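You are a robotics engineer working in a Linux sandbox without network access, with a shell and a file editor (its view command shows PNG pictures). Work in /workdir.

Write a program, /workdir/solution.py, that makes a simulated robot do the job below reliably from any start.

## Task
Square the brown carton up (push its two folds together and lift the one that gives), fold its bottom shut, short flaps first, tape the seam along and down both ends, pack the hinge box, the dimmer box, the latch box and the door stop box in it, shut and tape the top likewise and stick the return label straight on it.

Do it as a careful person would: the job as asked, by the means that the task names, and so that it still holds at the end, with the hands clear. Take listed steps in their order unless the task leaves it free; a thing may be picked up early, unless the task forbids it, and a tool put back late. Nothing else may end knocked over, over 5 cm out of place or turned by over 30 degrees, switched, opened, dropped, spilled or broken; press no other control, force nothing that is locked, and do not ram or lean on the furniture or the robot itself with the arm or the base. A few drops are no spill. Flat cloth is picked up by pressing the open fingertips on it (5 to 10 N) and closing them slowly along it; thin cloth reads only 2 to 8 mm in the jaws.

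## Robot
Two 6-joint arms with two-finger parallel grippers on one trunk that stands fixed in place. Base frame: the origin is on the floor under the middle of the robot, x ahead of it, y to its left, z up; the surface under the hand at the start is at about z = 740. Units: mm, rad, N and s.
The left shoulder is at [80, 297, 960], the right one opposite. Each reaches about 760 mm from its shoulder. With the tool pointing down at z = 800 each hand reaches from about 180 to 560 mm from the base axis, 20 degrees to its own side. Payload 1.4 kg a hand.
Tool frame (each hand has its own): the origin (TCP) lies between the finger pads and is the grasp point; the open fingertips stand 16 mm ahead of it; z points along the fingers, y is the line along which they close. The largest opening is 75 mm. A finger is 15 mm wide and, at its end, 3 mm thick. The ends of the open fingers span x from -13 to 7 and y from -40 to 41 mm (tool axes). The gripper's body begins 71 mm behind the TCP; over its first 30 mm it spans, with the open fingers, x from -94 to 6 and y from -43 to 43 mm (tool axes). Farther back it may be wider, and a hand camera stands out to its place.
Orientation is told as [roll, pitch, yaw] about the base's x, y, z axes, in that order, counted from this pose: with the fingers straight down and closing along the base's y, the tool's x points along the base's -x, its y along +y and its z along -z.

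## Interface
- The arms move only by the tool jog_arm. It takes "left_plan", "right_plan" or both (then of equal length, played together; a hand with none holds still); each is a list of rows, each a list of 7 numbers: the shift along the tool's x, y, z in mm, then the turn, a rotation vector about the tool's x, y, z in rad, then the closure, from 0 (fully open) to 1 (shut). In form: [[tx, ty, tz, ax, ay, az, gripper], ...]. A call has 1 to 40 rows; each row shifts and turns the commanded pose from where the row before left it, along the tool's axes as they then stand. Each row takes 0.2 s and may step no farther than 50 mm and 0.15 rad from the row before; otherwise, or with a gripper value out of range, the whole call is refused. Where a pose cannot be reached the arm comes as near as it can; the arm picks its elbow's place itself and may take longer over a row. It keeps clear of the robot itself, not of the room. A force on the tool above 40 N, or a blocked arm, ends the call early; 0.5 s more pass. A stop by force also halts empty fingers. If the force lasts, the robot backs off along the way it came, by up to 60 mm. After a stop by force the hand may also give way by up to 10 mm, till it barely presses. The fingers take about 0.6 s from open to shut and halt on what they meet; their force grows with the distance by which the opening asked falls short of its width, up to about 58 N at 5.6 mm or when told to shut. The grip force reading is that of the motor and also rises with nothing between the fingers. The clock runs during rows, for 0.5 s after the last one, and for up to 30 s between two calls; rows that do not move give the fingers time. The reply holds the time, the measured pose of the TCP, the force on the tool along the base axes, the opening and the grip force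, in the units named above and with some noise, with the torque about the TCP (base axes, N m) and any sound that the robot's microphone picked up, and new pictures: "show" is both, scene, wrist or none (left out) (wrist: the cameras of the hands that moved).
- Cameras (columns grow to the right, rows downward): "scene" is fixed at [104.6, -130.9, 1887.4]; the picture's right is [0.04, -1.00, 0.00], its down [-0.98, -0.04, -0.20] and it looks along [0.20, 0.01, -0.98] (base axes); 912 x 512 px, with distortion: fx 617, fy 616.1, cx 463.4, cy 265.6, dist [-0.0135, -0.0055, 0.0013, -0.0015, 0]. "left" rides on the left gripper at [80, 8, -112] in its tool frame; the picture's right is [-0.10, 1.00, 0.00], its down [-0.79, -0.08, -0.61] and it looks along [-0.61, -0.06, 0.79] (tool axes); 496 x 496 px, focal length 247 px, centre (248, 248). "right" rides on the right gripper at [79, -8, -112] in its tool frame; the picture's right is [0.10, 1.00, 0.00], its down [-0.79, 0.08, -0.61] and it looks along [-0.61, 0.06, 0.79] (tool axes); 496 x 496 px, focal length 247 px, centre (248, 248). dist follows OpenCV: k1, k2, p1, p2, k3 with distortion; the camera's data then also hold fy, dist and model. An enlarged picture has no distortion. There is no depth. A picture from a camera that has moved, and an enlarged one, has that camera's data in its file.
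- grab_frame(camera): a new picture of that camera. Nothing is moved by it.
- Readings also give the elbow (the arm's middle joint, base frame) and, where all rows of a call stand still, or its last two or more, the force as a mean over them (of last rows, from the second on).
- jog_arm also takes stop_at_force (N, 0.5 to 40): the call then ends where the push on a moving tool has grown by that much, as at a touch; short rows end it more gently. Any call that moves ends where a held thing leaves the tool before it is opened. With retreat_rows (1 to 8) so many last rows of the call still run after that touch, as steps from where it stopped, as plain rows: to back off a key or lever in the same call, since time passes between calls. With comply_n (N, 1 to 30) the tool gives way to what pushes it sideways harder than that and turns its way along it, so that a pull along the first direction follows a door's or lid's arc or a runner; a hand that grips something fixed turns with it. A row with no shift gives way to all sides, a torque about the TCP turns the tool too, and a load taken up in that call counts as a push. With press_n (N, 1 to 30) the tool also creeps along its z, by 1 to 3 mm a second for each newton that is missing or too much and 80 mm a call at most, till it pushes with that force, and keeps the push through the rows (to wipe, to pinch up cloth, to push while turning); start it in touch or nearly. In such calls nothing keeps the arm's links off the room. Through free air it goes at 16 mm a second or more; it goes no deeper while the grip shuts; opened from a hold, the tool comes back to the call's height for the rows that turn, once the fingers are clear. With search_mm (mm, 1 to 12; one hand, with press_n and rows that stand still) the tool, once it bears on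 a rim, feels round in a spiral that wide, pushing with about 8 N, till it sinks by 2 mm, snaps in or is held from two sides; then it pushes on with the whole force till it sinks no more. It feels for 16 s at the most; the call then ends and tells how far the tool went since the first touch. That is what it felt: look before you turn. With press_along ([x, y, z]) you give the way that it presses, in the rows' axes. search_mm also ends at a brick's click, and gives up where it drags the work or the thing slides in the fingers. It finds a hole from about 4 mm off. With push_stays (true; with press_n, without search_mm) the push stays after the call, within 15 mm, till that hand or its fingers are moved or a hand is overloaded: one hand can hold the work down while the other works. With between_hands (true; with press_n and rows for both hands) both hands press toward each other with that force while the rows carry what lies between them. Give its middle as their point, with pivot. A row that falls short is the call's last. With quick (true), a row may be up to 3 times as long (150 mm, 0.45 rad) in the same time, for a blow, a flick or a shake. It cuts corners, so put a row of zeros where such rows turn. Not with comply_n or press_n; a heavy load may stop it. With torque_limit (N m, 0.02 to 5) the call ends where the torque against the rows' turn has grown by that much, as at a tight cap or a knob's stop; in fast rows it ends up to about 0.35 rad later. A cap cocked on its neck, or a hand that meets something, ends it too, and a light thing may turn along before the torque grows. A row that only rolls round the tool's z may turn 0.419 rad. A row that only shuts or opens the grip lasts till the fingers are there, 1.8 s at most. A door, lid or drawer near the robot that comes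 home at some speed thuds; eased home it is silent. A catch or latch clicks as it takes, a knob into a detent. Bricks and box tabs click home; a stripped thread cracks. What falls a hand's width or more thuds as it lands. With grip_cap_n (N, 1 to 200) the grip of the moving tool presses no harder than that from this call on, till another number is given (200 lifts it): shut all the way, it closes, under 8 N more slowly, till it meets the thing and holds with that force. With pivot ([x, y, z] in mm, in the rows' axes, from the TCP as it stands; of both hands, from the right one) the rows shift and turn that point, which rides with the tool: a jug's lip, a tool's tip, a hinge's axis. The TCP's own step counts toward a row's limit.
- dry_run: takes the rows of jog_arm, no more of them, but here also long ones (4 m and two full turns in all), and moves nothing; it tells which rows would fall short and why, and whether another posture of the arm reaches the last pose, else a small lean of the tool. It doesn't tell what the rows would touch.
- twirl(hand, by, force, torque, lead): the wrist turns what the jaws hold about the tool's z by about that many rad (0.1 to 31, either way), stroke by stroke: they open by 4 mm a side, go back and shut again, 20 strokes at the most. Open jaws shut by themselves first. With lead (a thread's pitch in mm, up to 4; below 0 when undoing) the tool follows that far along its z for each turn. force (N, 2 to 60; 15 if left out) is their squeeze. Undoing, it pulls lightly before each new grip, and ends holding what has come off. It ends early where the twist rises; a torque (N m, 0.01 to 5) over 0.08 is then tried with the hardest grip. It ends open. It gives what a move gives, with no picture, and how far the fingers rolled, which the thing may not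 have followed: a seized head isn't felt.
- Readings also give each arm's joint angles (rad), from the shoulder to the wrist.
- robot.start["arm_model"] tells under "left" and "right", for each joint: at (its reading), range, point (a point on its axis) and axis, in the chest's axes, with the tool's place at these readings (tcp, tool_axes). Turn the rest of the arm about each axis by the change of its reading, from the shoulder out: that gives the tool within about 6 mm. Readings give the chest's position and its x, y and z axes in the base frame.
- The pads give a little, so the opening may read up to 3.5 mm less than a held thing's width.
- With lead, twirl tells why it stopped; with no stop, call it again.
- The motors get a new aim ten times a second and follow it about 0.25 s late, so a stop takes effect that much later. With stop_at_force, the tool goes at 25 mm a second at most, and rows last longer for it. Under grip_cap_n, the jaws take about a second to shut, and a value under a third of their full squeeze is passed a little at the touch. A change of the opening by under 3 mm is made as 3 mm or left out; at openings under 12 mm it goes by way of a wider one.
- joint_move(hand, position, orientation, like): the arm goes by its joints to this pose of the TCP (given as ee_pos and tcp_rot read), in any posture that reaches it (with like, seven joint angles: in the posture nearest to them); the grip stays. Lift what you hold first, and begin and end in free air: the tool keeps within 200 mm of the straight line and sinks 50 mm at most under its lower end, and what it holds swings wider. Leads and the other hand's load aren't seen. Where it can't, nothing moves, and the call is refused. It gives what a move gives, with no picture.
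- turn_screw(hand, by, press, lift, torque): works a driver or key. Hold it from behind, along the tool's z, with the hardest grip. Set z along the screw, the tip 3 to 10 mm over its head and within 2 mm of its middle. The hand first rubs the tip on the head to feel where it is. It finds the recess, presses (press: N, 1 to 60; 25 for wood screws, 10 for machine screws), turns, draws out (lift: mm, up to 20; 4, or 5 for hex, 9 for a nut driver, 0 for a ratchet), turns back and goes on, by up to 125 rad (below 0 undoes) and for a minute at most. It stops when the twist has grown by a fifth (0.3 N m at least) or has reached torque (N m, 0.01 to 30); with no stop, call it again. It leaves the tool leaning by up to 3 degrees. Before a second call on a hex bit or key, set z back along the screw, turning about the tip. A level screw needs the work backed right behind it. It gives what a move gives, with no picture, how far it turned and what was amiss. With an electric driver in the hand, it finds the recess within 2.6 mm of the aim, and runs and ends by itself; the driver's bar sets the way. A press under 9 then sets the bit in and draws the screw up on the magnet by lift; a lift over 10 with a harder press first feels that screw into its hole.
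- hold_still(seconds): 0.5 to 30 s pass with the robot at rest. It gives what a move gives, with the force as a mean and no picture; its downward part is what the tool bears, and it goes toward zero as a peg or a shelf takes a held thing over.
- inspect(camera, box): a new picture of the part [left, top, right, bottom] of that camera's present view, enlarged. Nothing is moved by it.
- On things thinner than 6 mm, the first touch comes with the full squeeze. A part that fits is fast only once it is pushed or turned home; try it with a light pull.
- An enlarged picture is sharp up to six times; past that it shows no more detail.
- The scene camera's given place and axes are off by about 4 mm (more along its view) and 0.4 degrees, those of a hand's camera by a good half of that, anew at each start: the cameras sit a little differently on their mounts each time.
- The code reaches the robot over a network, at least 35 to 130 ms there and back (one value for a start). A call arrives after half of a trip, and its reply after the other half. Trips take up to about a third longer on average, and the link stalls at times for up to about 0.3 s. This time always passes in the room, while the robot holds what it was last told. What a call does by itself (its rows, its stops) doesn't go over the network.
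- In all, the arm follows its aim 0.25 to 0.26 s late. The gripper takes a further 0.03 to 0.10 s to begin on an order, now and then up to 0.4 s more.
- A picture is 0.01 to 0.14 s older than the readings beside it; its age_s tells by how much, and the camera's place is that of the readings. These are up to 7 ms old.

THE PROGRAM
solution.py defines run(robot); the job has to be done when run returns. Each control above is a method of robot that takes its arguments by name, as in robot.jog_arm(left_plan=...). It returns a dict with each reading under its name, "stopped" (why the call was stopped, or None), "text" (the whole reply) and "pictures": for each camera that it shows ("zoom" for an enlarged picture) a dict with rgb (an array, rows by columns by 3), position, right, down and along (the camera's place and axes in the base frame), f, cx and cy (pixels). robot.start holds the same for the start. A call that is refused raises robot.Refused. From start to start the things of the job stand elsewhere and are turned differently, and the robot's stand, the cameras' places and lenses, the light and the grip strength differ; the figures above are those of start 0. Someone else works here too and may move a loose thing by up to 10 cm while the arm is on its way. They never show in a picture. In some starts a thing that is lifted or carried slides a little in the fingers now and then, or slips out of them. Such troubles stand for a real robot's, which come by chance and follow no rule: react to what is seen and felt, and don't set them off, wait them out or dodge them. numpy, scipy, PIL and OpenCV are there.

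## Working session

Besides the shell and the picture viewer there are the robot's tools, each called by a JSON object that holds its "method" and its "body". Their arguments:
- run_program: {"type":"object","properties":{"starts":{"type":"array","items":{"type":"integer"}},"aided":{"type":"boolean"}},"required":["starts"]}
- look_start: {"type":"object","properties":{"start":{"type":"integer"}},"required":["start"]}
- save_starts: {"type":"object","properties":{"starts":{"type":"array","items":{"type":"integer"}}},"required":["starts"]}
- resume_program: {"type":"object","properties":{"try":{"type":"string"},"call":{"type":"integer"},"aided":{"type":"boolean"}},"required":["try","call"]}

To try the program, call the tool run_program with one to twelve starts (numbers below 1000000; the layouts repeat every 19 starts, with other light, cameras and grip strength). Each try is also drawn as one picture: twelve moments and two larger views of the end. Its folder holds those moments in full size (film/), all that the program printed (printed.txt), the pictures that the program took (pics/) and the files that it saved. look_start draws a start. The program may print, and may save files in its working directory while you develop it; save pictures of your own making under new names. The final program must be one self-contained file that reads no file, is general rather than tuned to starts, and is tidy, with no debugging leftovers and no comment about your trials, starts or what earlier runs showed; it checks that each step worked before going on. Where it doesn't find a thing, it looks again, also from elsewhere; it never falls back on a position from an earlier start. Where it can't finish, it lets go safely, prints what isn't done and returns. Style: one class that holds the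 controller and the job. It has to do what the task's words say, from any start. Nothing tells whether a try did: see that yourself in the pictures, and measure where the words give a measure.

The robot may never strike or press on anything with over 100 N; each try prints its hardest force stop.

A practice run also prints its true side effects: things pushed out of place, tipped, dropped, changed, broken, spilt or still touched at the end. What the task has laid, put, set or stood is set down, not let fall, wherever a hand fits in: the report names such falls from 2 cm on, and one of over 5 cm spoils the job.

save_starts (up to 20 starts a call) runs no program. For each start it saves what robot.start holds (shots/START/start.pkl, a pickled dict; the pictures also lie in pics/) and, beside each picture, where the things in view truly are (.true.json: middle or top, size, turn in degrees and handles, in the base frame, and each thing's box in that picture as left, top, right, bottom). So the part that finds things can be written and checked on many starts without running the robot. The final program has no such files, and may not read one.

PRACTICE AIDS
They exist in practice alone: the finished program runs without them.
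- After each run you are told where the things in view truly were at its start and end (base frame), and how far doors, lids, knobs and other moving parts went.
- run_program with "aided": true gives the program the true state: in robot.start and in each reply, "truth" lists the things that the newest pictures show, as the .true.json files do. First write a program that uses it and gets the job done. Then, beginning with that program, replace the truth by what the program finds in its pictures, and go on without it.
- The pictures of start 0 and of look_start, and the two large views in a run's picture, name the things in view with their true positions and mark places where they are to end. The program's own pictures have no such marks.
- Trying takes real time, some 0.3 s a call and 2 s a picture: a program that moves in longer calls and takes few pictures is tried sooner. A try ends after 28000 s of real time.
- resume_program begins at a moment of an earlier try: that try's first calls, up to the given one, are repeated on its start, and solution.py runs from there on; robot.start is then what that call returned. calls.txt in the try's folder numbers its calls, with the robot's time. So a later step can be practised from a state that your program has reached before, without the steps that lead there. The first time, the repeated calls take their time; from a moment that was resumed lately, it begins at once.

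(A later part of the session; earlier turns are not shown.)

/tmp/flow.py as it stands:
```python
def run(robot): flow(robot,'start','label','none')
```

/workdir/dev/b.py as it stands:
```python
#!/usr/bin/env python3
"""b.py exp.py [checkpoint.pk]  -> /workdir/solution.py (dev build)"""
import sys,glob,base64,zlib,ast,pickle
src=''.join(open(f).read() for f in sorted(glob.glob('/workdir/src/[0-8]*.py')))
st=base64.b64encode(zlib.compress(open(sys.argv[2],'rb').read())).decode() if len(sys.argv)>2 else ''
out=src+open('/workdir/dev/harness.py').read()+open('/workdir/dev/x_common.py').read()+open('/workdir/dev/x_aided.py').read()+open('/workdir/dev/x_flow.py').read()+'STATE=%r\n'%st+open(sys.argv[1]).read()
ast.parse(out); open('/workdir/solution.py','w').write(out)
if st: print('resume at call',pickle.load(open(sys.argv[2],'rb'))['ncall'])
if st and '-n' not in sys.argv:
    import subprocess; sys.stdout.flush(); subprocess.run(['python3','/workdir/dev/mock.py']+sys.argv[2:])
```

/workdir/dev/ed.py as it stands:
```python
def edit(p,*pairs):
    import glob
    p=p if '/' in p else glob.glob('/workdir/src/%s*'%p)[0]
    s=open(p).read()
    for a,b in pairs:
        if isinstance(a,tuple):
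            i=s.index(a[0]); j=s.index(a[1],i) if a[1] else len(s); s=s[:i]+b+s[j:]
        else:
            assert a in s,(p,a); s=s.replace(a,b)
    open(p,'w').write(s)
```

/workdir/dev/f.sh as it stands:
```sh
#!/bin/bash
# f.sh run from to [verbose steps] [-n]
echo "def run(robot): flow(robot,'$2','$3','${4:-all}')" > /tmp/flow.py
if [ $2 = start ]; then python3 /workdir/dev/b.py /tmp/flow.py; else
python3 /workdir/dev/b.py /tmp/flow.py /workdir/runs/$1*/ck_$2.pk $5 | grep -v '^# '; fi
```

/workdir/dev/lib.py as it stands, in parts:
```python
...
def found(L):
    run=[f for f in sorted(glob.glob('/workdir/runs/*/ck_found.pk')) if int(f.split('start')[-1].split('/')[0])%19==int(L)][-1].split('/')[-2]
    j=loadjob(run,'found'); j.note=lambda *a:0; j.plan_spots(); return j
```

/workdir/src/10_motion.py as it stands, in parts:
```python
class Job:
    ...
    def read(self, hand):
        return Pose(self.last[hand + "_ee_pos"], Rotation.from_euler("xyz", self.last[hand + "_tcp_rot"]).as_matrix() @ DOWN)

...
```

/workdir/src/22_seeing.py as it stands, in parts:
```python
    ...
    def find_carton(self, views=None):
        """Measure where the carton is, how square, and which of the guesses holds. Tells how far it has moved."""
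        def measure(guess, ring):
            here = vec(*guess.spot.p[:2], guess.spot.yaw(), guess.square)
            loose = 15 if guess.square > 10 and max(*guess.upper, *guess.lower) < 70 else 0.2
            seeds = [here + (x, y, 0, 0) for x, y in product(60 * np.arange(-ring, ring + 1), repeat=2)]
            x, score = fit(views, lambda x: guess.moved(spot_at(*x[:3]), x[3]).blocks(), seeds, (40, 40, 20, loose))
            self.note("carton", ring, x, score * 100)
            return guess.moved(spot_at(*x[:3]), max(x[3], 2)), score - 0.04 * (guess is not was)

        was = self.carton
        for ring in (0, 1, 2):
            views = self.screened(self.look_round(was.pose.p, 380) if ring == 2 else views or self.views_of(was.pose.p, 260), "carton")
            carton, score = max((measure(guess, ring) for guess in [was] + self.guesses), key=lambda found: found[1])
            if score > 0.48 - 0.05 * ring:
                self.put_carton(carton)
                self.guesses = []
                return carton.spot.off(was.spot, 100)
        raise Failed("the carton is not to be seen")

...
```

```bash
cd /workdir && python3 - <<'E'
exec(open('/workdir/dev/ed.py').read())
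edit('22',
('''            seeds = [here + (x, y, 0, 0) for x, y in product(60 * np.arange(-ring, ring + 1), repeat=2)]
''','''            shifts = 60 * np.arange(-ring, ring + 1)
            seeds = [here + change for change in product(shifts, shifts, (0, -30, 30) if ring == 2 else (0,), (0,))]
'''),
('''score - 0.04 * (guess is not was)
''','''score - 0.04 * (guess is not was) - 0.08 * (ring == 1)
'''),
('''        was = self.carton
        for ring in (0, 1, 2):
''','''        was, found = self.carton, []
        for ring, enough in enumerate((0.6, 0.42, 0.4)):
'''),
('''            carton, score = max((measure(guess, ring) for guess in [was] + self.guesses), key=lambda found: found[1])
            if score > 0.48 - 0.05 * ring:
''','''            found += [measure(guess, ring) for guess in [was] + self.guesses]
            carton, score = max(found, key=lambda f: f[1])
            if score > enough:
'''))
E
dev/f.sh 0 start label none; cat dev/x_flow.py | head -60; cat src/60* src/70*
```

```text
KEYS='start cal sq stand taped0 up packed taped1 home label'.split()
def flow(robot,a,b,verbose='all'):
    s=Aided(robot); S=dict(zip(KEYS[1:],[f for _,f in s.stages()]))
    s.shape={n:next(x for x in SHAPES[n] if (x.looks[0].size==s.shape[n].looks[0].size).all()) for n in s.shape}
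    try:
        for k in KEYS[KEYS.index(a)+1:KEYS.index(b)+1]:
            s.verbose=verbose=='all' or k in verbose.split(); S[k](); s.check(k,True); s.note('STAGE '+k)
        print('DONE',b,'#%d'%s.robot.n)
    except Exception as e:
        if MOCK: raise
        print('FAILED in',k,'#%d'%s.robot.n,repr(e),[(f.name,f.lineno) for f in traceback.extract_tb(e.__traceback__)][2:7])
    return s

    # ---- the boxes

    def grasps(self, name, tilts=(-32, -40, -25), shifts=(0, -8, 8), leans=(0,)):
        """Poses of the tool across a box, from its spot: by default those with which the hand fits into the carton."""
        length, _, height = self.shape[name].looks[0].size
        return [Pose(R=rz(turn)) @ Pose((shift, 0, max(20.5, height - 10) + abs(lean) / 4), rx(lean) @ pointing(0, 90 + tilt))
                for lean, shift, tilt, turn in product(leans, shifts, tilts, (0, 180)) if abs(shift) < length / 2 - 13]

    def best_grasp(self, name, spot, grasps):
        blocks, opening = self.blocks("table", name), self.shape[name].width + 14
        return self.best(grasps, lambda grasp, beat: self.rate("left", [spot @ grasp + up * UP for up in (0, 30, 65)], blocks, opening,
                                                               beat=max(beat, -3)), 5)

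    def rake(self, name):
        """Draw a box that is out of reach nearer, with the fingertips over its far edge."""
        box = self.things[name][0]
        outward = unit((box.pose.p - SHOULDER) * (1, 1, 0))
        across = box.pose.R[:, 1] * np.sign(box.pose.R[:, 1] @ outward)
        edge = box.pose.p + across * box.size[1] / 2 + UP * box.size[2] / 2

        def way(over, dip, roll):
            R = pointing(heading(outward + across), dip, roll)
            hook = Pose(edge + R[:, 2] * (over - 16) + UP * 6 / cos(dip), R)
            return [hook + 25 * UP, hook, hook - 100 * unit(outward + across)]

        above, hook, drawn = way(*self.choose("left", way, product((16, 10), (55, 45, 38, 32), (0, 45, -45, 90, -90)), self.blocks(name), 0,
                                              touching=30, enough=4, what="the " + name))
        self.travel("left", above, 0)
        self.go("left", [hook, hook.pushing(-2 * UP), drawn.pushing(-2 * UP - outward), drawn + 40 * UP], speed=45)
        self.put(name, self.spots[name] + (drawn.p - hook.p))

    def shift_box(self, name):
        """Move a box out of the carton's way, to a place from where it can be packed."""
        grasp, room = self.best_grasp(name, self.spots[name],
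                                      self.grasps(name, (-15, -30, 0, -42, 15, -52, 30), (0, 12, -12, 21, -21, 28, -28), (0, 14, -14)))
        if room < 1:
            return self.rake(name)
        balls, blocks, packing = self.shape[name].balls, self.blocks("table", name) + self.zone, self.grasps(name, shifts=(0,))

        def rating(place, beat):
            worst = min((distance(placed(place, balls), blocks) - 20) / 3, self.on_table(place.p) - 30)
            for grasps in ([grasp], packing):
                if worst > max(beat, 0):
                    worst = min(worst, self.best_grasp(name, place, grasps)[1])
            return worst

        turn = heading(grasp.R[:, 1]) - 90
        places = [Pose(SHOULDER + rz(azimuth) @ vec(radius, 0, 0), rz(azimuth - turn + skew)) for skew, radius, azimuth in
                  product((0, 40, -40, 80, -80), (380, 350, 410, 320, 440, 290, 470, 500, 530), sorted(range(-20, 61, 4), key=lambda a: abs(a - 15)))]
        place, room = self.best(places, rating, 5)
        self.note("shift", name, place.p, place.yaw(), room)
        self.need(room > 0, "there is no free place for the %s" % name)
        if self.take("left", name, grasp):
            self.set_down("left", place)
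            self.find(name)

    def in_carton(self, point):
        carton = self.carton
        return bool(carton and carton.height == Carton.ON_BOTTOM and (abs(carton.pose.inv()(point)) < Carton.HALF)[:2].all())

    def far_end(self):
        """The end of the carton away from the left shoulder: only there has the hand room to set a box down."""
        return -np.sign(self.carton.spot.inv()(SHOULDER)[1])

    def way_in(self):
        """The way of the held box down between the flaps, to a corner at the far end."""
        name, carton, end, hold = self.carried["left"], self.carton, self.far_end(), self.hold["left"]
        length, width, _ = self.shape[name].looks[0].size
        blocks = carton.blocks()[:8] + self.blocks("table", "carton")

        def way(pitch, inner, gap, lean, side):
            R = ry(-side * lean) @ rx(end * pitch) @ rz(90 + 90 * end - heading(hold.R[:, 1]))
            place = Pose((side * (width / 2 + gap), end * (length / 2 + inner), 2 * Carton.BOARD + (width * sin(lean) + length * abs(sin(pitch))) / 2), R)
            return [carton.spot @ (place + (-side * inward, 0, up)) for inward, up in ((20, 200), (14, 130), (2, 50), (0, 14), (0, 0))]

        def rating(option, beat):
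            places = way(*option)[::-1]
            room = distance(placed(places[0], self.shape[name].balls), blocks) - 7
            return room if room <= beat else min(room, self.rate("left", [p @ hold for p in places], blocks, width + 3, beat=beat))

        option, room = self.best(product((0, 7, -7, 14, -14), (8, 13, 4), (12, 17, 7, 2), (6, 11, 0), (1, -1)), rating, 5)
        self.note("way", name, option, room)
        self.need(room > -7, "there is no room for the %s in the carton" % name)
        return way(*option)

    def loose(self):
        """The boxes that are not packed, the nearest first."""
        return sorted((name for name in BOXES if not self.in_carton(self.spots[name].p)), key=lambda name: norm(self.spots[name].p - SHOULDER))

    def packed(self):
        return [name for name in BOXES if name not in self.loose()]

    def put_carton(self, carton):
        """Note where the carton is, with the boxes in it."""
        for name in self.packed():
            self.put(name, carton.spot @ self.carton.spot.inv() @ self.spots[name])
        self.carton = carton

    def look_in(self):
        """See from above how the boxes lie in the carton."""
        def over(dip):
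            return [self.carton.spot @ tip_at((-10, 0, 220), pointing(90 * self.far_end(), dip))]

        self.travel("left", *over(*self.choose("left", over, product((85, 78, 70, 60)), self.blocks(), 75, enough=3, what="a look")), 75)
        views = self.views_of(self.carton.pose.p, 260)
        self.find_carton(views)
        for name in self.packed():
            if not self.search(name, views, self.spots[name].p, 0):
                self.find(name)

    def turn_carton(self, spot):
        self.take_ends(spot, ["left"])
        self.let_go("left")
        self.look_in()

    def pack_next(self):
        """Take the next step of packing: two boxes go in at one end, then the carton is turned for the other two."""
        self.find_carton()
        if sum(self.carton.spot.inv()(self.spots[name].p)[1] * self.far_end() > 0 for name in self.packed()) > 1:
            return self.turn_carton(self.pack_spots[int(self.far_end() < 0)])
        for name in self.loose():
            grasp, room = self.best_grasp(name, self.spots[name], self.grasps(name))
            if room > 0:
                if self.take("left", name, grasp):
                    self.set_down("left")
                    self.look_in()
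                return
        self.shift_box(self.loose()[0])

    # ---- the label

    @staticmethod
    def hanging(place, bend):
        """The label, from where it is pinched: flat in its first third, and bending down from there."""
        parts, edge = [], place @ Pose((-5, 0, 0))
        for turn in (0, bend, bend / 4):
            edge = edge @ Pose(R=ry(turn)) @ Pose((38, 0, 0))
            parts.append(Block(edge @ Pose((-19, 0, 0)), (38, 76, 0.6), "white"))
        return parts

    def label_place(self):
        """The middle of the near flap."""
        return self.carton.pose @ Pose((-43, 0, Carton.HALF[2]), rz(-90))

    def swivel(self, spot):
        """Turn the shut carton to the left, with a push on each long wall."""
        stages, ways = [self.carton.moved(self.carton.spot.toward(spot, t)) for t in np.linspace(0, 1, 7)], {}
        for k, hand in enumerate(HANDS, 2):
            def way(lean):
                walls = [(stages[0], 22, 85), (stages[0], 22, 25), *[(c, 3, 25) for c in stages], (stages[-1], 22, 25), (stages[-1], 22, 85)]
                return [tip_at(c.wall(k)[0](gap, 85, up), self.astride(hand, c.wall(k)[0], lean)) for c, gap, up in walls]

            ways[hand] = way(*self.choose(hand, way, product((20, 32, 8, 44, -5)), self.blocks("carton", *BOXES), 0, enough=8, what="a turn"))
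        self.approach_carton(**{h: (ways[h][0], 0) for h in HANDS})
        self.move(**ways, speed=50, spin=20)
        self.put_carton(stages[-1])

    def stick_label(self):
        """Take the label by its free end, lay it on the near flap from the other end on, and press it down with the left hand."""
        top, blocks = self.label_place(), self.blocks("label") + self.things["label"][1:]

        def picking(hold, dip):
            pinch = self.spots["label"] @ LABEL.pose @ Pose((-36 - dip / 9, 0, -3), ry(dip)) @ Pose((-16, 0, 0))
            return [(pinch @ hold).ahead(-38), pinch @ hold, pinch @ hold + self.spots["label"].R @ vec(-25, 0, 75)]

        def laying(hold, dip):
            heights = (95, 66, 52, 38, 25, 33 * sin(dip))
            return [top @ Pose((57 - np.sqrt(108 ** 2 - min(up, 60) ** 2), 0, up), ry(dip)) @ hold for up in heights]

        def pressing(bearing, dip, roll, x=36, up=3):
            return tip_at(top(x, 0, up), pointing(bearing, dip, roll))

        def plan(roll, bearing):
            hold = Pose(R=pointing(bearing, 0, roll))
            found = [self.best(dips, lambda dip, beat: self.rate("right", way(hold, dip), blocks, 24, touching=45, beat=beat), 5)
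                     for way, dips in ((picking, (20, 26, 32, 40, 48, 56)), (laying, (20, 26, 32, 40)))]
            other, around = self.balls("right", laying(hold, found[1][0])[-1], 24), self.blocks("carton")
            found.append(self.best(product((-50, -20, -80, 10), (50, 65, 38), (0, 90, -90)),
                                   lambda style, beat: self.rate("left", [pressing(*style), pressing(*style, 50, 60)], around, 0, other, beat=beat), 8))
            return hold, *zip(*found)

        plans = (plan(*option) for option in product((90, -90), (0, 12, -12, 24, -24)))
        (hold, (steep, dip, style), rooms), room = self.best(plans, lambda plan, _: min(plan[2]), 5)
        self.note("label", steep, dip, style, rooms)
        self.need(room > -3, "the hands have no room for the label")
        before = picking(hold, steep)[0], max(24, 0.68 * steep)
        self.travel("right", *before)
        self.need(self.find("label") < 12, "the label was moved")
        self.travel("right", *before)
        _, pinch, lifted = picking(hold, steep)
        self.settle(within=1.5, right=pinch)
        self.jaws("right", 0, grip_cap_n=200)
        self.go("right", lifted, speed=40)
        self.note("lifted")
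        self.need(self.width("right") > 0.05, "the label was missed")
        self.watch("left", top(0, 0, 70), facing=unit(UP + top.R[:, 0]))
        self.held["right"] = placed(hold.inv(), chain((30, 0, 0, 30), (80, 0, -15, 38), 3))
        self.travel("right", laying(hold, dip)[0] + 25 * UP, speed=150)
        self.settle(within=1.5, right=laying(hold, dip)[0])
        tool, views = self.at("right"), self.screened(self.views_of(top(0, 0, 70), 130))
        x, score = fit(views, lambda x: self.hanging(tool @ hold.inv() @ Pose((*x[:2], 0), rz(x[2])), x[3]), [(steep / 8, 0, 0, 18)],
                       (7, 5, 6, 12), 16)
        self.note("hanging", x, score * 100)
        self.held["right"] = None
        x *= score > 0.35
        way = laying(Pose((*x[:2], 0), rz(x[2])).inv() @ hold, dip)
        trim = self.settle(within=1.2, right=way[0])["right"]
        self.travel("left", pressing(*style, 75, 70), 0)
        for pose in way[1:]:
            self.go("right", pose + trim, speed=30, rest=1)
            self.note("lay")
        self.go("left", pressing(*style, 36, 15), speed=60)
        self.dab(pressing(*style))
        self.jaws("right", 10)
        self.note("opened")
        back = top.R @ vec(-45, 0, 3)
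        self.go("right", [way[-1] + back, way[-1] + back + 60 * UP], speed=40)
        self.note("away")
        self.watch("right", top.p)
        for x in (0, -38):
            self.go("left", [self.aim("left").ahead(0) + 22 * UP, pressing(*style, x, 25)], speed=60)
            self.dab(pressing(*style, x))
        self.go("left", [self.aim("left").ahead(0), self.raised("left", 50)], speed=60)

    def dab(self, pose):
        self.go("left", [pose, pose.pushing(-9 * UP, pose(0, 0, 16))], speed=50, rest=4)
        self.note("dab")

    def labelled(self):
        """Whether the label is seen lying straight on the carton."""
        self.see_carton()
        top = self.label_place()
        x, score = fit(self.screened(self.views_of(top.p, 150)), lambda x: [Block(top @ Pose((*x[:2], 0.5), rz(x[2])), LABEL.size, "white")],
                       [(0, 0, 0)], (20, 20, 15))
        self.note("labelled", x, score * 100)
        if score > 0.4 and abs(x[2]) > 8:
            print("The label lies %.0f degrees askew." % abs(x[2]))
        return score > 0.4
```

{"method": "run_program", "body": {"starts": [1,2,3,4,5,7,9,15,16,17], "aided": true}}

```text
start 1: the program ran to its end; ended at 1050 s after 808 calls; force stops 0; side effects: none; picture: runs/081_start1/film.png
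truly, at the start (base frame, mm): brown carton middle [363.0, 109.0, 742.0], turned -73.0 degrees; hinge box middle [378.0, 297.0, 754.0], turned -175.0 degrees; brown carton inside top [320.0, 96.0, 828.0], turned -73.0 degrees; dimmer box middle [314.0, 411.0, 759.0], turned 138.0 degrees; latch box middle [612.0, 282.0, 756.0], turned -78.0 degrees; door stop box middle [457.0, 453.0, 757.0], turned -34.0 degrees; return label middle [436.0, -440.0, 815.0], turned -78.0 degrees; brown carton back bottom flap middle [322.0, -81.0, 752.0], turned to 0.0 degrees (shut 90.0, open 0.0); brown carton front bottom flap middle [273.0, 82.0, 742.0], turned to 0.0 degrees (shut 90.0, open 0.0); brown carton left bottom flap middle [267.0, 117.0, 749.0], turned to 0.0 degrees (shut 90.0, open 0.0); brown carton back wall middle [412.0, -54.0, 752.0], turned to 178.0 degrees (shut 90.0, open 0.0); brown carton left wall middle [353.0, 142.0, 749.0], turned to 2.0 degrees (shut 90.0, open 0.0); brown carton back top flap middle [502.0, -28.0, 752.0], turned to 0.0 degrees (shut 90.0, open 0.0); brown carton front top flap middle [453.0, 135.0, 742.0], turned to 0.0 degrees (shut 90.0, open 0.0); brown carton left top flap middle [439.0, 168.0, 749.0], turned to 0.0 degrees (shut 90.0, open 0.0); red tape gun middle [504.0, -230.0, 769.0], turned 4.0 degrees
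truly, at the end (base frame, mm): brown carton middle [433.0, 73.0, 792.0], turned 8.0 degrees; return label middle [455.0, -57.0, 845.0], turned -81.0 degrees; brown carton back top flap middle [459.0, -55.0, 843.0], turned to 90.2 degrees (shut 90.0, open 0.0); brown carton left top flap middle [371.0, -22.0, 839.0], turned to 90.0 degrees (shut 90.0, open 0.0); brown carton back wall middle [465.0, -97.0, 792.0], turned to 92.3 degrees (shut 90.0, open 0.0); brown carton front top flap middle [439.0, 31.0, 843.0], turned to 90.2 degrees (shut 90.0, open 0.0); brown carton left wall middle [328.0, -30.0, 792.0], turned to 87.7 degrees (shut 90.0, open 0.0); red tape gun middle [507.0, -229.0, 769.0], turned 4.0 degrees; label feeder middle [462.0, -435.0, 777.0], turned -78.0 degrees; brown carton right top flap middle [527.0, -2.0, 839.0], turned to 90.0 degrees (shut 90.0, open 0.0); brown carton right wall middle [569.0, 6.0, 792.0], turned to 87.7 degrees (shut 90.0, open 0.0)
truly, parts that move: brown carton back bottom flap turns from 90 (shut) to 0 (open) degrees: 0 at the start, -16.9 to 90.3 on the way, 90 at the end; brown carton front bottom flap turns from 90 (shut) to 0 (open) degrees: 0 at the start, -24.9 to 90.3 on the way, 90 at the end; brown carton left bottom flap turns from 90 (shut) to 0 (open) degrees: 0 at the start, 0 to 136.9 on the way, 89.7 at the end; brown carton back wall turns from 90 (shut) to 0 (open) degrees: 178 at the start, 45 to 178 on the way, 92.3 at the end; brown carton left wall turns from 90 (shut) to 0 (open) degrees: 2 at the start, 2 to 135 on the way, 87.7 at the end; brown carton back top flap turns from 90 (shut) to 0 (open) degrees: 0 at the start, -17.1 to 90.3 on the way, 90.2 at the end; brown carton front top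 flap turns from 90 (shut) to 0 (open) degrees: 0 at the start, -15.5 to 90.3 on the way, 90.2 at the end; brown carton left top flap turns from 90 (shut) to 0 (open) degrees: 0 at the start, -0.3 to 127.7 on the way, 90 at the end
  search #23 latch box True sc36 (13,-19,2)
  gun moved 8.8 #300
  search #395 dimmer box False sc24 
  search #427 dimmer box False sc21 
DONE label #808

start 2: the program ran to its end; ended at 1027 s after 803 calls; force stops 0; side effects: none; picture: runs/081_start2/film.png
truly, at the start (base frame, mm): hinge box middle [350.0, 395.0, 754.0], turned 94.0 degrees; brown carton inside top [479.0, 269.0, 828.0], turned -93.0 degrees; dimmer box middle [431.0, 543.0, 759.0], turned 0.0 degrees; latch box middle [686.0, 470.0, 756.0], turned -144.0 degrees; door stop box middle [557.0, 471.0, 757.0], turned -9.0 degrees; return label middle [524.0, -342.0, 815.0], turned -77.0 degrees; brown carton left bottom flap middle [436.0, 307.0, 749.0], turned to 0.0 degrees (shut 90.0, open 0.0); brown carton right bottom flap middle [424.0, 67.0, 745.0], turned to -0.0 degrees (shut 90.0, open 0.0); brown carton back bottom flap middle [421.0, 102.0, 752.0], turned to 0.0 degrees (shut 90.0, open 0.0); brown carton front bottom flap middle [430.0, 272.0, 742.0], turned to 0.0 degrees (shut 90.0, open 0.0); brown carton left wall middle [526.0, 302.0, 749.0], turned to 2.0 degrees (shut 90.0, open 0.0); brown carton right wall middle [513.0, 62.0, 745.0], turned to 2.0 degrees (shut 90.0, open 0.0); brown carton back wall middle [515.0, 97.0, 752.0], turned to 178.0 degrees (shut 90.0, open 0.0); red tape gun middle [519.0, -145.0, 769.0], turned 7.0 degrees; brown carton left top flap middle [615.0, 297.0, 749.0], turned to 0.0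 degrees (shut 90.0, open 0.0); brown carton right top flap middle [603.0, 58.0, 745.0], turned to -0.0 degrees (shut 90.0, open 0.0)
truly, at the end (base frame, mm): brown carton middle [457.0, 104.0, 792.0], turned 7.0 degrees; return label middle [476.0, -28.0, 845.0], turned -83.0 degrees; brown carton front top flap middle [462.0, 61.0, 843.0], turned to 90.2 degrees (shut 90.0, open 0.0); brown carton left top flap middle [392.0, 10.0, 839.0], turned to 89.9 degrees (shut 90.0, open 0.0); label feeder middle [549.0, -336.0, 777.0], turned -77.0 degrees; brown carton back wall middle [484.0, -68.0, 792.0], turned to 92.2 degrees (shut 90.0, open 0.0); brown carton left wall middle [350.0, 3.0, 792.0], turned to 87.8 degrees (shut 90.0, open 0.0); brown carton back top flap middle [479.0, -25.0, 843.0], turned to 90.2 degrees (shut 90.0, open 0.0); red tape gun middle [522.0, -145.0, 769.0], turned 7.0 degrees; brown carton right top flap middle [549.0, 26.0, 839.0], turned to 89.9 degrees (shut 90.0, open 0.0); brown carton left bottom flap middle [392.0, 10.0, 745.0], turned to 89.7 degrees (shut 90.0, open 0.0); brown carton back bottom flap middle [479.0, -25.0, 742.0], turned to 90.0 degrees (shut 90.0, open 0.0); brown carton right wall middle [591.0, 33.0, 792.0], turned to 87.8 degrees (shut 90.0, open 0.0)
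truly, parts that move: brown carton left bottom flap turns from 90 (shut) to 0 (open) degrees: 0 at the start, -0.3 to 142.9 on the way, 89.7 at the end; brown carton right bottom flap turns from 90 (shut) to 0 (open) degrees: -0 at the start, -0.8 to 136.4 on the way, 89.7 at the end; brown carton back bottom flap turns from 90 (shut) to 0 (open) degrees: 0 at the start, -17.5 to 90.3 on the way, 90 at the end; brown carton front bottom flap turns from 90 (shut) to 0 (open) degrees: 0 at the start, -31.9 to 90.3 on the way, 90 at the end; brown carton left wall turns from 90 (shut) to 0 (open) degrees: 2 at the start, 2 to 135 on the way, 87.8 at the end; brown carton right wall turns from 90 (shut) to 0 (open) degrees: 2 at the start, 2 to 135 on the way, 87.8 at the end; brown carton back wall turns from 90 (shut) to 0 (open) degrees: 178 at the start, 45 to 178 on the way, 92.2 at the end; brown carton left top flap turns from 90 (shut) to 0 (open) degrees: 0 at the start, -1.1 to 129.9 on the way, 89.9 at the end
  search #373 hinge box False sc-47 
  hinge box moved 81.4 #376
  search #432 dimmer box False sc19 
  dimmer box moved 9.1 #435
  search #451 hinge box False sc15 
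  hinge box moved 10.5 #454
  search #524 hinge box False sc33 
  hinge box moved 14.7 #527
  search #527 dimmer box False sc15 
  search #530 dimmer box True sc37 (-3,-19,0)
  dimmer box moved 20.6 #530
  held #687 gun [ 1.3  0.4 -0.1  0.7 -0.2 -0.4] 39.5
DONE label #803

start 3: the program ran to its end; ended at 1132 s after 856 calls; force stops 0; side effects: none; picture: runs/081_start3/film.png
truly, at the start (base frame, mm): brown carton middle [454.0, 94.0, 742.0], turned -91.0 degrees; hinge box middle [422.0, 362.0, 754.0], turned 162.0 degrees; brown carton inside top [410.0, 95.0, 828.0], turned -91.0 degrees; dimmer box middle [612.0, 295.0, 759.0], turned -5.0 degrees; latch box middle [541.0, 393.0, 756.0], turned 92.0 degrees; door stop box middle [653.0, 150.0, 757.0], turned -8.0 degrees; return label middle [547.0, -432.0, 815.0], turned -91.0 degrees; brown carton back bottom flap middle [358.0, -74.0, 752.0], turned to 0.0 degrees (shut 90.0, open 0.0); brown carton front bottom flap middle [360.0, 96.0, 742.0], turned to 0.0 degrees (shut 90.0, open 0.0); brown carton left bottom flap middle [365.0, 131.0, 749.0], turned to 0.0 degrees (shut 90.0, open 0.0); brown carton back wall middle [452.0, -75.0, 752.0], turned to 178.0 degrees (shut 90.0, open 0.0); brown carton left wall middle [455.0, 130.0, 749.0], turned to 2.0 degrees (shut 90.0, open 0.0); brown carton back top flap middle [545.0, -77.0, 752.0], turned to 0.0 degrees (shut 90.0, open 0.0); brown carton front top flap middle [548.0, 93.0, 742.0], turned to 0.0 degrees (shut 90.0, open 0.0); brown carton left top flap middle [545.0, 128.0, 749.0], turned to 0.0 degrees (shut 90.0, open 0.0); red tape gun middle [467.0, -297.0, 769.0], turned 1.0 degrees
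truly, at the end (base frame, mm): brown carton middle [455.0, 52.0, 792.0], turned 4.0 degrees; return label middle [469.0, -81.0, 845.0], turned -85.0 degrees; brown carton back top flap middle [470.0, -78.0, 843.0], turned to 90.2 degrees (shut 90.0, open 0.0); brown carton left top flap middle [385.0, -38.0, 839.0], turned to 89.9 degrees (shut 90.0, open 0.0); red tape gun middle [469.0, -298.0, 769.0], turned 2.0 degrees; brown carton back wall middle [473.0, -121.0, 792.0], turned to 92.1 degrees (shut 90.0, open 0.0); brown carton left wall middle [342.0, -43.0, 792.0], turned to 87.9 degrees (shut 90.0, open 0.0); brown carton front top flap middle [458.0, 9.0, 843.0], turned to 90.2 degrees (shut 90.0, open 0.0); brown carton right top flap middle [542.0, -31.0, 839.0], turned to 89.9 degrees (shut 90.0, open 0.0); label feeder middle [573.0, -432.0, 777.0], turned -91.0 degrees; brown carton right wall middle [585.0, -26.0, 792.0], turned to 87.9 degrees (shut 90.0, open 0.0)
truly, parts that move: brown carton back bottom flap turns from 90 (shut) to 0 (open) degrees: 0 at the start, -15.7 to 90.3 on the way, 90 at the end; brown carton front bottom flap turns from 90 (shut) to 0 (open) degrees: 0 at the start, -24.6 to 90.3 on the way, 90 at the end; brown carton left bottom flap turns from 90 (shut) to 0 (open) degrees: 0 at the start, -0.7 to 141.2 on the way, 89.7 at the end; brown carton back wall turns from 90 (shut) to 0 (open) degrees: 178 at the start, 45 to 178 on the way, 92.1 at the end; brown carton left wall turns from 90 (shut) to 0 (open) degrees: 2 at the start, 2 to 135 on the way, 87.9 at the end; brown carton back top flap turns from 90 (shut) to 0 (open) degrees: 0 at the start, -17.5 to 90.3 on the way, 90.2 at the end; brown carton front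 top flap turns from 90 (shut) to 0 (open) degrees: 0 at the start, -16.2 to 90.3 on the way, 90.2 at the end; brown carton left top flap turns from 90 (shut) to 0 (open) degrees: 0 at the start, -1.4 to 127.9 on the way, 89.9 at the end
  hinge box moved 59.4 #419
  latch box moved 34.7 #453
  dimmer box moved 90.9 #505
  search #545 door stop box False sc-6 
  door stop box moved 85.9 #548
DONE label #856

start 4: the program ran to its end; ended at 1047 s after 813 calls; force stops 0; side effects: none; picture: runs/081_start4/film.png
truly, at the start (base frame, mm): hinge box middle [323.0, 444.0, 754.0], turned -68.0 degrees; brown carton inside top [437.0, 202.0, 828.0], turned -85.0 degrees; dimmer box middle [431.0, 485.0, 759.0], turned -105.0 degrees; latch box middle [632.0, 495.0, 756.0], turned 91.0 degrees; door stop box middle [661.0, 351.0, 757.0], turned -172.0 degrees; return label middle [631.0, -307.0, 815.0], turned -85.0 degrees; brown carton back bottom flap middle [404.0, 28.0, 752.0], turned to 0.0 degrees (shut 90.0, open 0.0); brown carton left bottom flap middle [388.0, 232.0, 749.0], turned to 0.0 degrees (shut 90.0, open 0.0); brown carton right bottom flap middle [411.0, -7.0, 745.0], turned to -0.0 degrees (shut 90.0, open 0.0); brown carton front bottom flap middle [388.0, 197.0, 742.0], turned to 0.0 degrees (shut 90.0, open 0.0); brown carton left wall middle [478.0, 241.0, 749.0], turned to 2.0 degrees (shut 90.0, open 0.0); brown carton back wall middle [497.0, 37.0, 752.0], turned to 178.0 degrees (shut 90.0, open 0.0); brown carton right wall middle [501.0, 1.0, 745.0], turned to 2.0 degrees (shut 90.0, open 0.0); brown carton left top flap middle [567.0, 249.0, 749.0], turned to 0.0 degrees (shut 90.0, open 0.0); brown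 carton front top flap middle [574.0, 215.0, 742.0], turned to 0.0 degrees (shut 90.0, open 0.0); brown carton back top flap middle [591.0, 46.0, 752.0], turned to 0.0 degrees (shut 90.0, open 0.0)
truly, at the end (base frame, mm): brown carton middle [476.0, 80.0, 792.0], turned 8.0 degrees; return label middle [493.0, -44.0, 845.0], turned -80.0 degrees; brown carton front top flap middle [482.0, 37.0, 843.0], turned to 90.2 degrees (shut 90.0, open 0.0); red tape gun middle [537.0, -182.0, 769.0], turned 8.0 degrees; brown carton back wall middle [508.0, -91.0, 792.0], turned to 92.2 degrees (shut 90.0, open 0.0); brown carton left top flap middle [414.0, -16.0, 839.0], turned to 90.0 degrees (shut 90.0, open 0.0); brown carton back top flap middle [502.0, -48.0, 843.0], turned to 90.2 degrees (shut 90.0, open 0.0); label feeder middle [656.0, -305.0, 777.0], turned -85.0 degrees; brown carton left wall middle [371.0, -24.0, 792.0], turned to 87.8 degrees (shut 90.0, open 0.0); brown carton right top flap middle [570.0, 4.0, 839.0], turned to 90.0 degrees (shut 90.0, open 0.0); brown carton left bottom flap middle [414.0, -16.0, 745.0], turned to 89.7 degrees (shut 90.0, open 0.0); brown carton right wall middle [612.0, 12.0, 792.0], turned to 87.8 degrees (shut 90.0, open 0.0)
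truly, parts that move: brown carton back bottom flap turns from 90 (shut) to 0 (open) degrees: 0 at the start, -17.1 to 90.3 on the way, 90 at the end; brown carton left bottom flap turns from 90 (shut) to 0 (open) degrees: 0 at the start, 0 to 133.5 on the way, 89.7 at the end; brown carton right bottom flap turns from 90 (shut) to 0 (open) degrees: -0 at the start, -0.6 to 138.1 on the way, 89.7 at the end; brown carton front bottom flap turns from 90 (shut) to 0 (open) degrees: 0 at the start, -24.8 to 90.3 on the way, 90 at the end; brown carton left wall turns from 90 (shut) to 0 (open) degrees: 2 at the start, 2 to 135 on the way, 87.8 at the end; brown carton back wall turns from 90 (shut) to 0 (open) degrees: 178 at the start, 45 to 178 on the way, 92.2 at the end; brown carton right wall turns from 90 (shut) to 0 (open) degrees: 2 at the start, 2 to 135 on the way, 87.8 at the end; brown carton left top flap turns from 90 (shut) to 0 (open) degrees: 0 at the start, -0.4 to 126.2 on the way, 90 at the end
  search #392 hinge box False sc21 
  search #425 hinge box False sc22 
  search #545 hinge box False sc30 
DONE label #813

start 5: the program ran to its end; ended at 1182 s after 859 calls; force stops 0; side effects: none; picture: runs/081_start5/film.png
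truly, at the start (base frame, mm): hinge box middle [397.0, 406.0, 754.0], turned 146.0 degrees; brown carton inside top [430.0, 221.0, 828.0], turned -101.0 degrees; dimmer box middle [590.0, 495.0, 759.0], turned -67.0 degrees; latch box middle [759.0, 445.0, 756.0], turned 168.0 degrees; door stop box middle [674.0, 348.0, 757.0], turned 130.0 degrees; return label middle [531.0, -358.0, 815.0], turned -101.0 degrees; brown carton back bottom flap middle [350.0, 64.0, 752.0], turned to 0.0 degrees (shut 90.0, open 0.0); brown carton back wall middle [442.0, 46.0, 752.0], turned to 178.0 degrees (shut 90.0, open 0.0); brown carton left bottom flap middle [392.0, 264.0, 749.0], turned to 0.0 degrees (shut 90.0, open 0.0); brown carton front bottom flap middle [382.0, 230.0, 742.0], turned to 0.0 degrees (shut 90.0, open 0.0); brown carton back top flap middle [534.0, 28.0, 752.0], turned to 0.0 degrees (shut 90.0, open 0.0); brown carton left wall middle [481.0, 247.0, 749.0], turned to 2.0 degrees (shut 90.0, open 0.0); red tape gun middle [512.0, -191.0, 769.0], turned -2.0 degrees; brown carton front top flap middle [566.0, 195.0, 742.0], turned to 0.0 degrees (shut 90.0, open 0.0); brown carton left top flap middle [569.0, 230.0, 749.0], turned to 0.0 degrees (shut 90.0, open 0.0)
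truly, at the end (base frame, mm): brown carton middle [429.0, 99.0, 792.0], turned 5.0 degrees; return label middle [442.0, -32.0, 845.0], turned -85.0 degrees; brown carton front top flap middle [433.0, 56.0, 843.0], turned to 90.2 degrees (shut 90.0, open 0.0); brown carton back top flap middle [447.0, -31.0, 843.0], turned to 90.2 degrees (shut 90.0, open 0.0); brown carton back wall middle [451.0, -74.0, 792.0], turned to 92.3 degrees (shut 90.0, open 0.0); brown carton left top flap middle [362.0, 7.0, 839.0], turned to 89.9 degrees (shut 90.0, open 0.0); red tape gun middle [517.0, -189.0, 769.0], turned -1.0 degrees; brown carton left wall middle [319.0, 2.0, 792.0], turned to 87.7 degrees (shut 90.0, open 0.0); label feeder middle [556.0, -363.0, 777.0], turned -101.0 degrees; brown carton right top flap middle [519.0, 18.0, 839.0], turned to 89.9 degrees (shut 90.0, open 0.0); brown carton front bottom flap middle [433.0, 56.0, 742.0], turned to 90.0 degrees (shut 90.0, open 0.0); brown carton back bottom flap middle [447.0, -31.0, 742.0], turned to 90.0 degrees (shut 90.0, open 0.0); brown carton right wall middle [562.0, 23.0, 792.0], turned to 87.7 degrees (shut 90.0, open 0.0)
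truly, parts that move: brown carton back bottom flap turns from 90 (shut) to 0 (open) degrees: 0 at the start, -16.6 to 90.3 on the way, 90 at the end; brown carton back wall turns from 90 (shut) to 0 (open) degrees: 178 at the start, 45 to 178 on the way, 92.3 at the end; brown carton left bottom flap turns from 90 (shut) to 0 (open) degrees: 0 at the start, 0 to 147.2 on the way, 89.7 at the end; brown carton front bottom flap turns from 90 (shut) to 0 (open) degrees: 0 at the start, -24.9 to 90.3 on the way, 90 at the end; brown carton back top flap turns from 90 (shut) to 0 (open) degrees: 0 at the start, -18.8 to 90.3 on the way, 90.2 at the end; brown carton left wall turns from 90 (shut) to 0 (open) degrees: 2 at the start, 2 to 135 on the way, 87.7 at the end; brown carton front top flap turns from 90 (shut) to 0 (open) degrees: 0 at the start, -16 to 90.3 on the way, 90.2 at the end; brown carton left top flap turns from 90 (shut) to 0 (open) degrees: 0 at the start, -0.4 to 131.3 on the way, 89.9 at the end
  search #450 dimmer box False sc27 
  held #513 door stop box [11.1 -0.5 -9.3 -0.2 -3.4 -0.5] 49.7
  search #594 dimmer box True sc37 (-7,-4,-7)
  gun moved 9.8 #797
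DONE label #859

start 7: the program ran to its end; ended at 1100 s after 803 calls; force stops 0; side effects: none; picture: runs/081_start7/film.png
truly, at the start (base frame, mm): brown carton middle [448.0, 107.0, 742.0], turned -96.0 degrees; hinge box middle [356.0, 306.0, 754.0], turned 56.0 degrees; brown carton inside top [404.0, 112.0, 828.0], turned -96.0 degrees; dimmer box middle [448.0, 328.0, 759.0], turned -98.0 degrees; latch box middle [352.0, 422.0, 756.0], turned 41.0 degrees; door stop box middle [656.0, 370.0, 757.0], turned 70.0 degrees; return label middle [494.0, -426.0, 815.0], turned -96.0 degrees; brown carton back bottom flap middle [337.0, -52.0, 752.0], turned to 0.0 degrees (shut 90.0, open 0.0); brown carton right bottom flap middle [338.0, -88.0, 745.0], turned to -0.0 degrees (shut 90.0, open 0.0); brown carton front bottom flap middle [355.0, 117.0, 742.0], turned to 0.0 degrees (shut 90.0, open 0.0); brown carton back wall middle [431.0, -62.0, 752.0], turned to 178.0 degrees (shut 90.0, open 0.0); brown carton right wall middle [427.0, -97.0, 745.0], turned to 2.0 degrees (shut 90.0, open 0.0); brown carton left bottom flap middle [363.0, 151.0, 749.0], turned to 0.0 degrees (shut 90.0, open 0.0); brown carton left wall middle [452.0, 142.0, 749.0], turned to 2.0 degrees (shut 90.0, open 0.0); brown carton back top flap middle [524.0, -72.0, 752.0], turned to 0.0 degrees (shut 90.0, open 0.0); brown carton left top flap middle [541.0, 133.0, 749.0], turned to 0.0 degrees (shut 90.0, open 0.0)
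truly, at the end (base frame, mm): brown carton middle [449.0, 53.0, 792.0], turned 4.0 degrees; dimmer box middle [399.0, -2.0, 766.0], turned -176.0 degrees; return label middle [463.0, -80.0, 845.0], turned -86.0 degrees; red tape gun middle [438.0, -285.0, 769.0], turned -4.0 degrees; brown carton front top flap middle [452.0, 10.0, 843.0], turned to 90.2 degrees (shut 90.0, open 0.0); brown carton left top flap middle [380.0, -38.0, 839.0], turned to 90.0 degrees (shut 90.0, open 0.0); brown carton back top flap middle [465.0, -77.0, 843.0], turned to 90.2 degrees (shut 90.0, open 0.0); brown carton back wall middle [468.0, -120.0, 792.0], turned to 92.3 degrees (shut 90.0, open 0.0); brown carton left wall middle [337.0, -43.0, 792.0], turned to 87.7 degrees (shut 90.0, open 0.0); label feeder middle [519.0, -428.0, 777.0], turned -96.0 degrees; brown carton right top flap middle [537.0, -29.0, 839.0], turned to 90.0 degrees (shut 90.0, open 0.0); brown carton right wall middle [580.0, -25.0, 792.0], turned to 87.7 degrees (shut 90.0, open 0.0)
truly, parts that move: brown carton back bottom flap turns from 90 (shut) to 0 (open) degrees: 0 at the start, -16.7 to 90.3 on the way, 90 at the end; brown carton right bottom flap turns from 90 (shut) to 0 (open) degrees: -0 at the start, -0.7 to 137.2 on the way, 89.7 at the end; brown carton front bottom flap turns from 90 (shut) to 0 (open) degrees: 0 at the start, -24.7 to 90.3 on the way, 90 at the end; brown carton back wall turns from 90 (shut) to 0 (open) degrees: 178 at the start, 45 to 178 on the way, 92.3 at the end; brown carton right wall turns from 90 (shut) to 0 (open) degrees: 2 at the start, 2 to 135 on the way, 87.7 at the end; brown carton left bottom flap turns from 90 (shut) to 0 (open) degrees: 0 at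 the start, 0 to 144.5 on the way, 89.7 at the end; brown carton left wall turns from 90 (shut) to 0 (open) degrees: 2 at the start, 2 to 135 on the way, 87.7 at the end; brown carton back top flap turns from 90 (shut) to 0 (open) degrees: 0 at the start, -17.7 to 90.3 on the way, 90.2 at the end
  gun moved 9.4 #301
  door stop box moved 11.5 #475
  gun moved 11.3 #738
DONE label #803

start 9: the program ran to its end; ended at 1055 s after 816 calls; force stops 0; side effects: returns gun is still touched; picture: runs/081_start9/film.png
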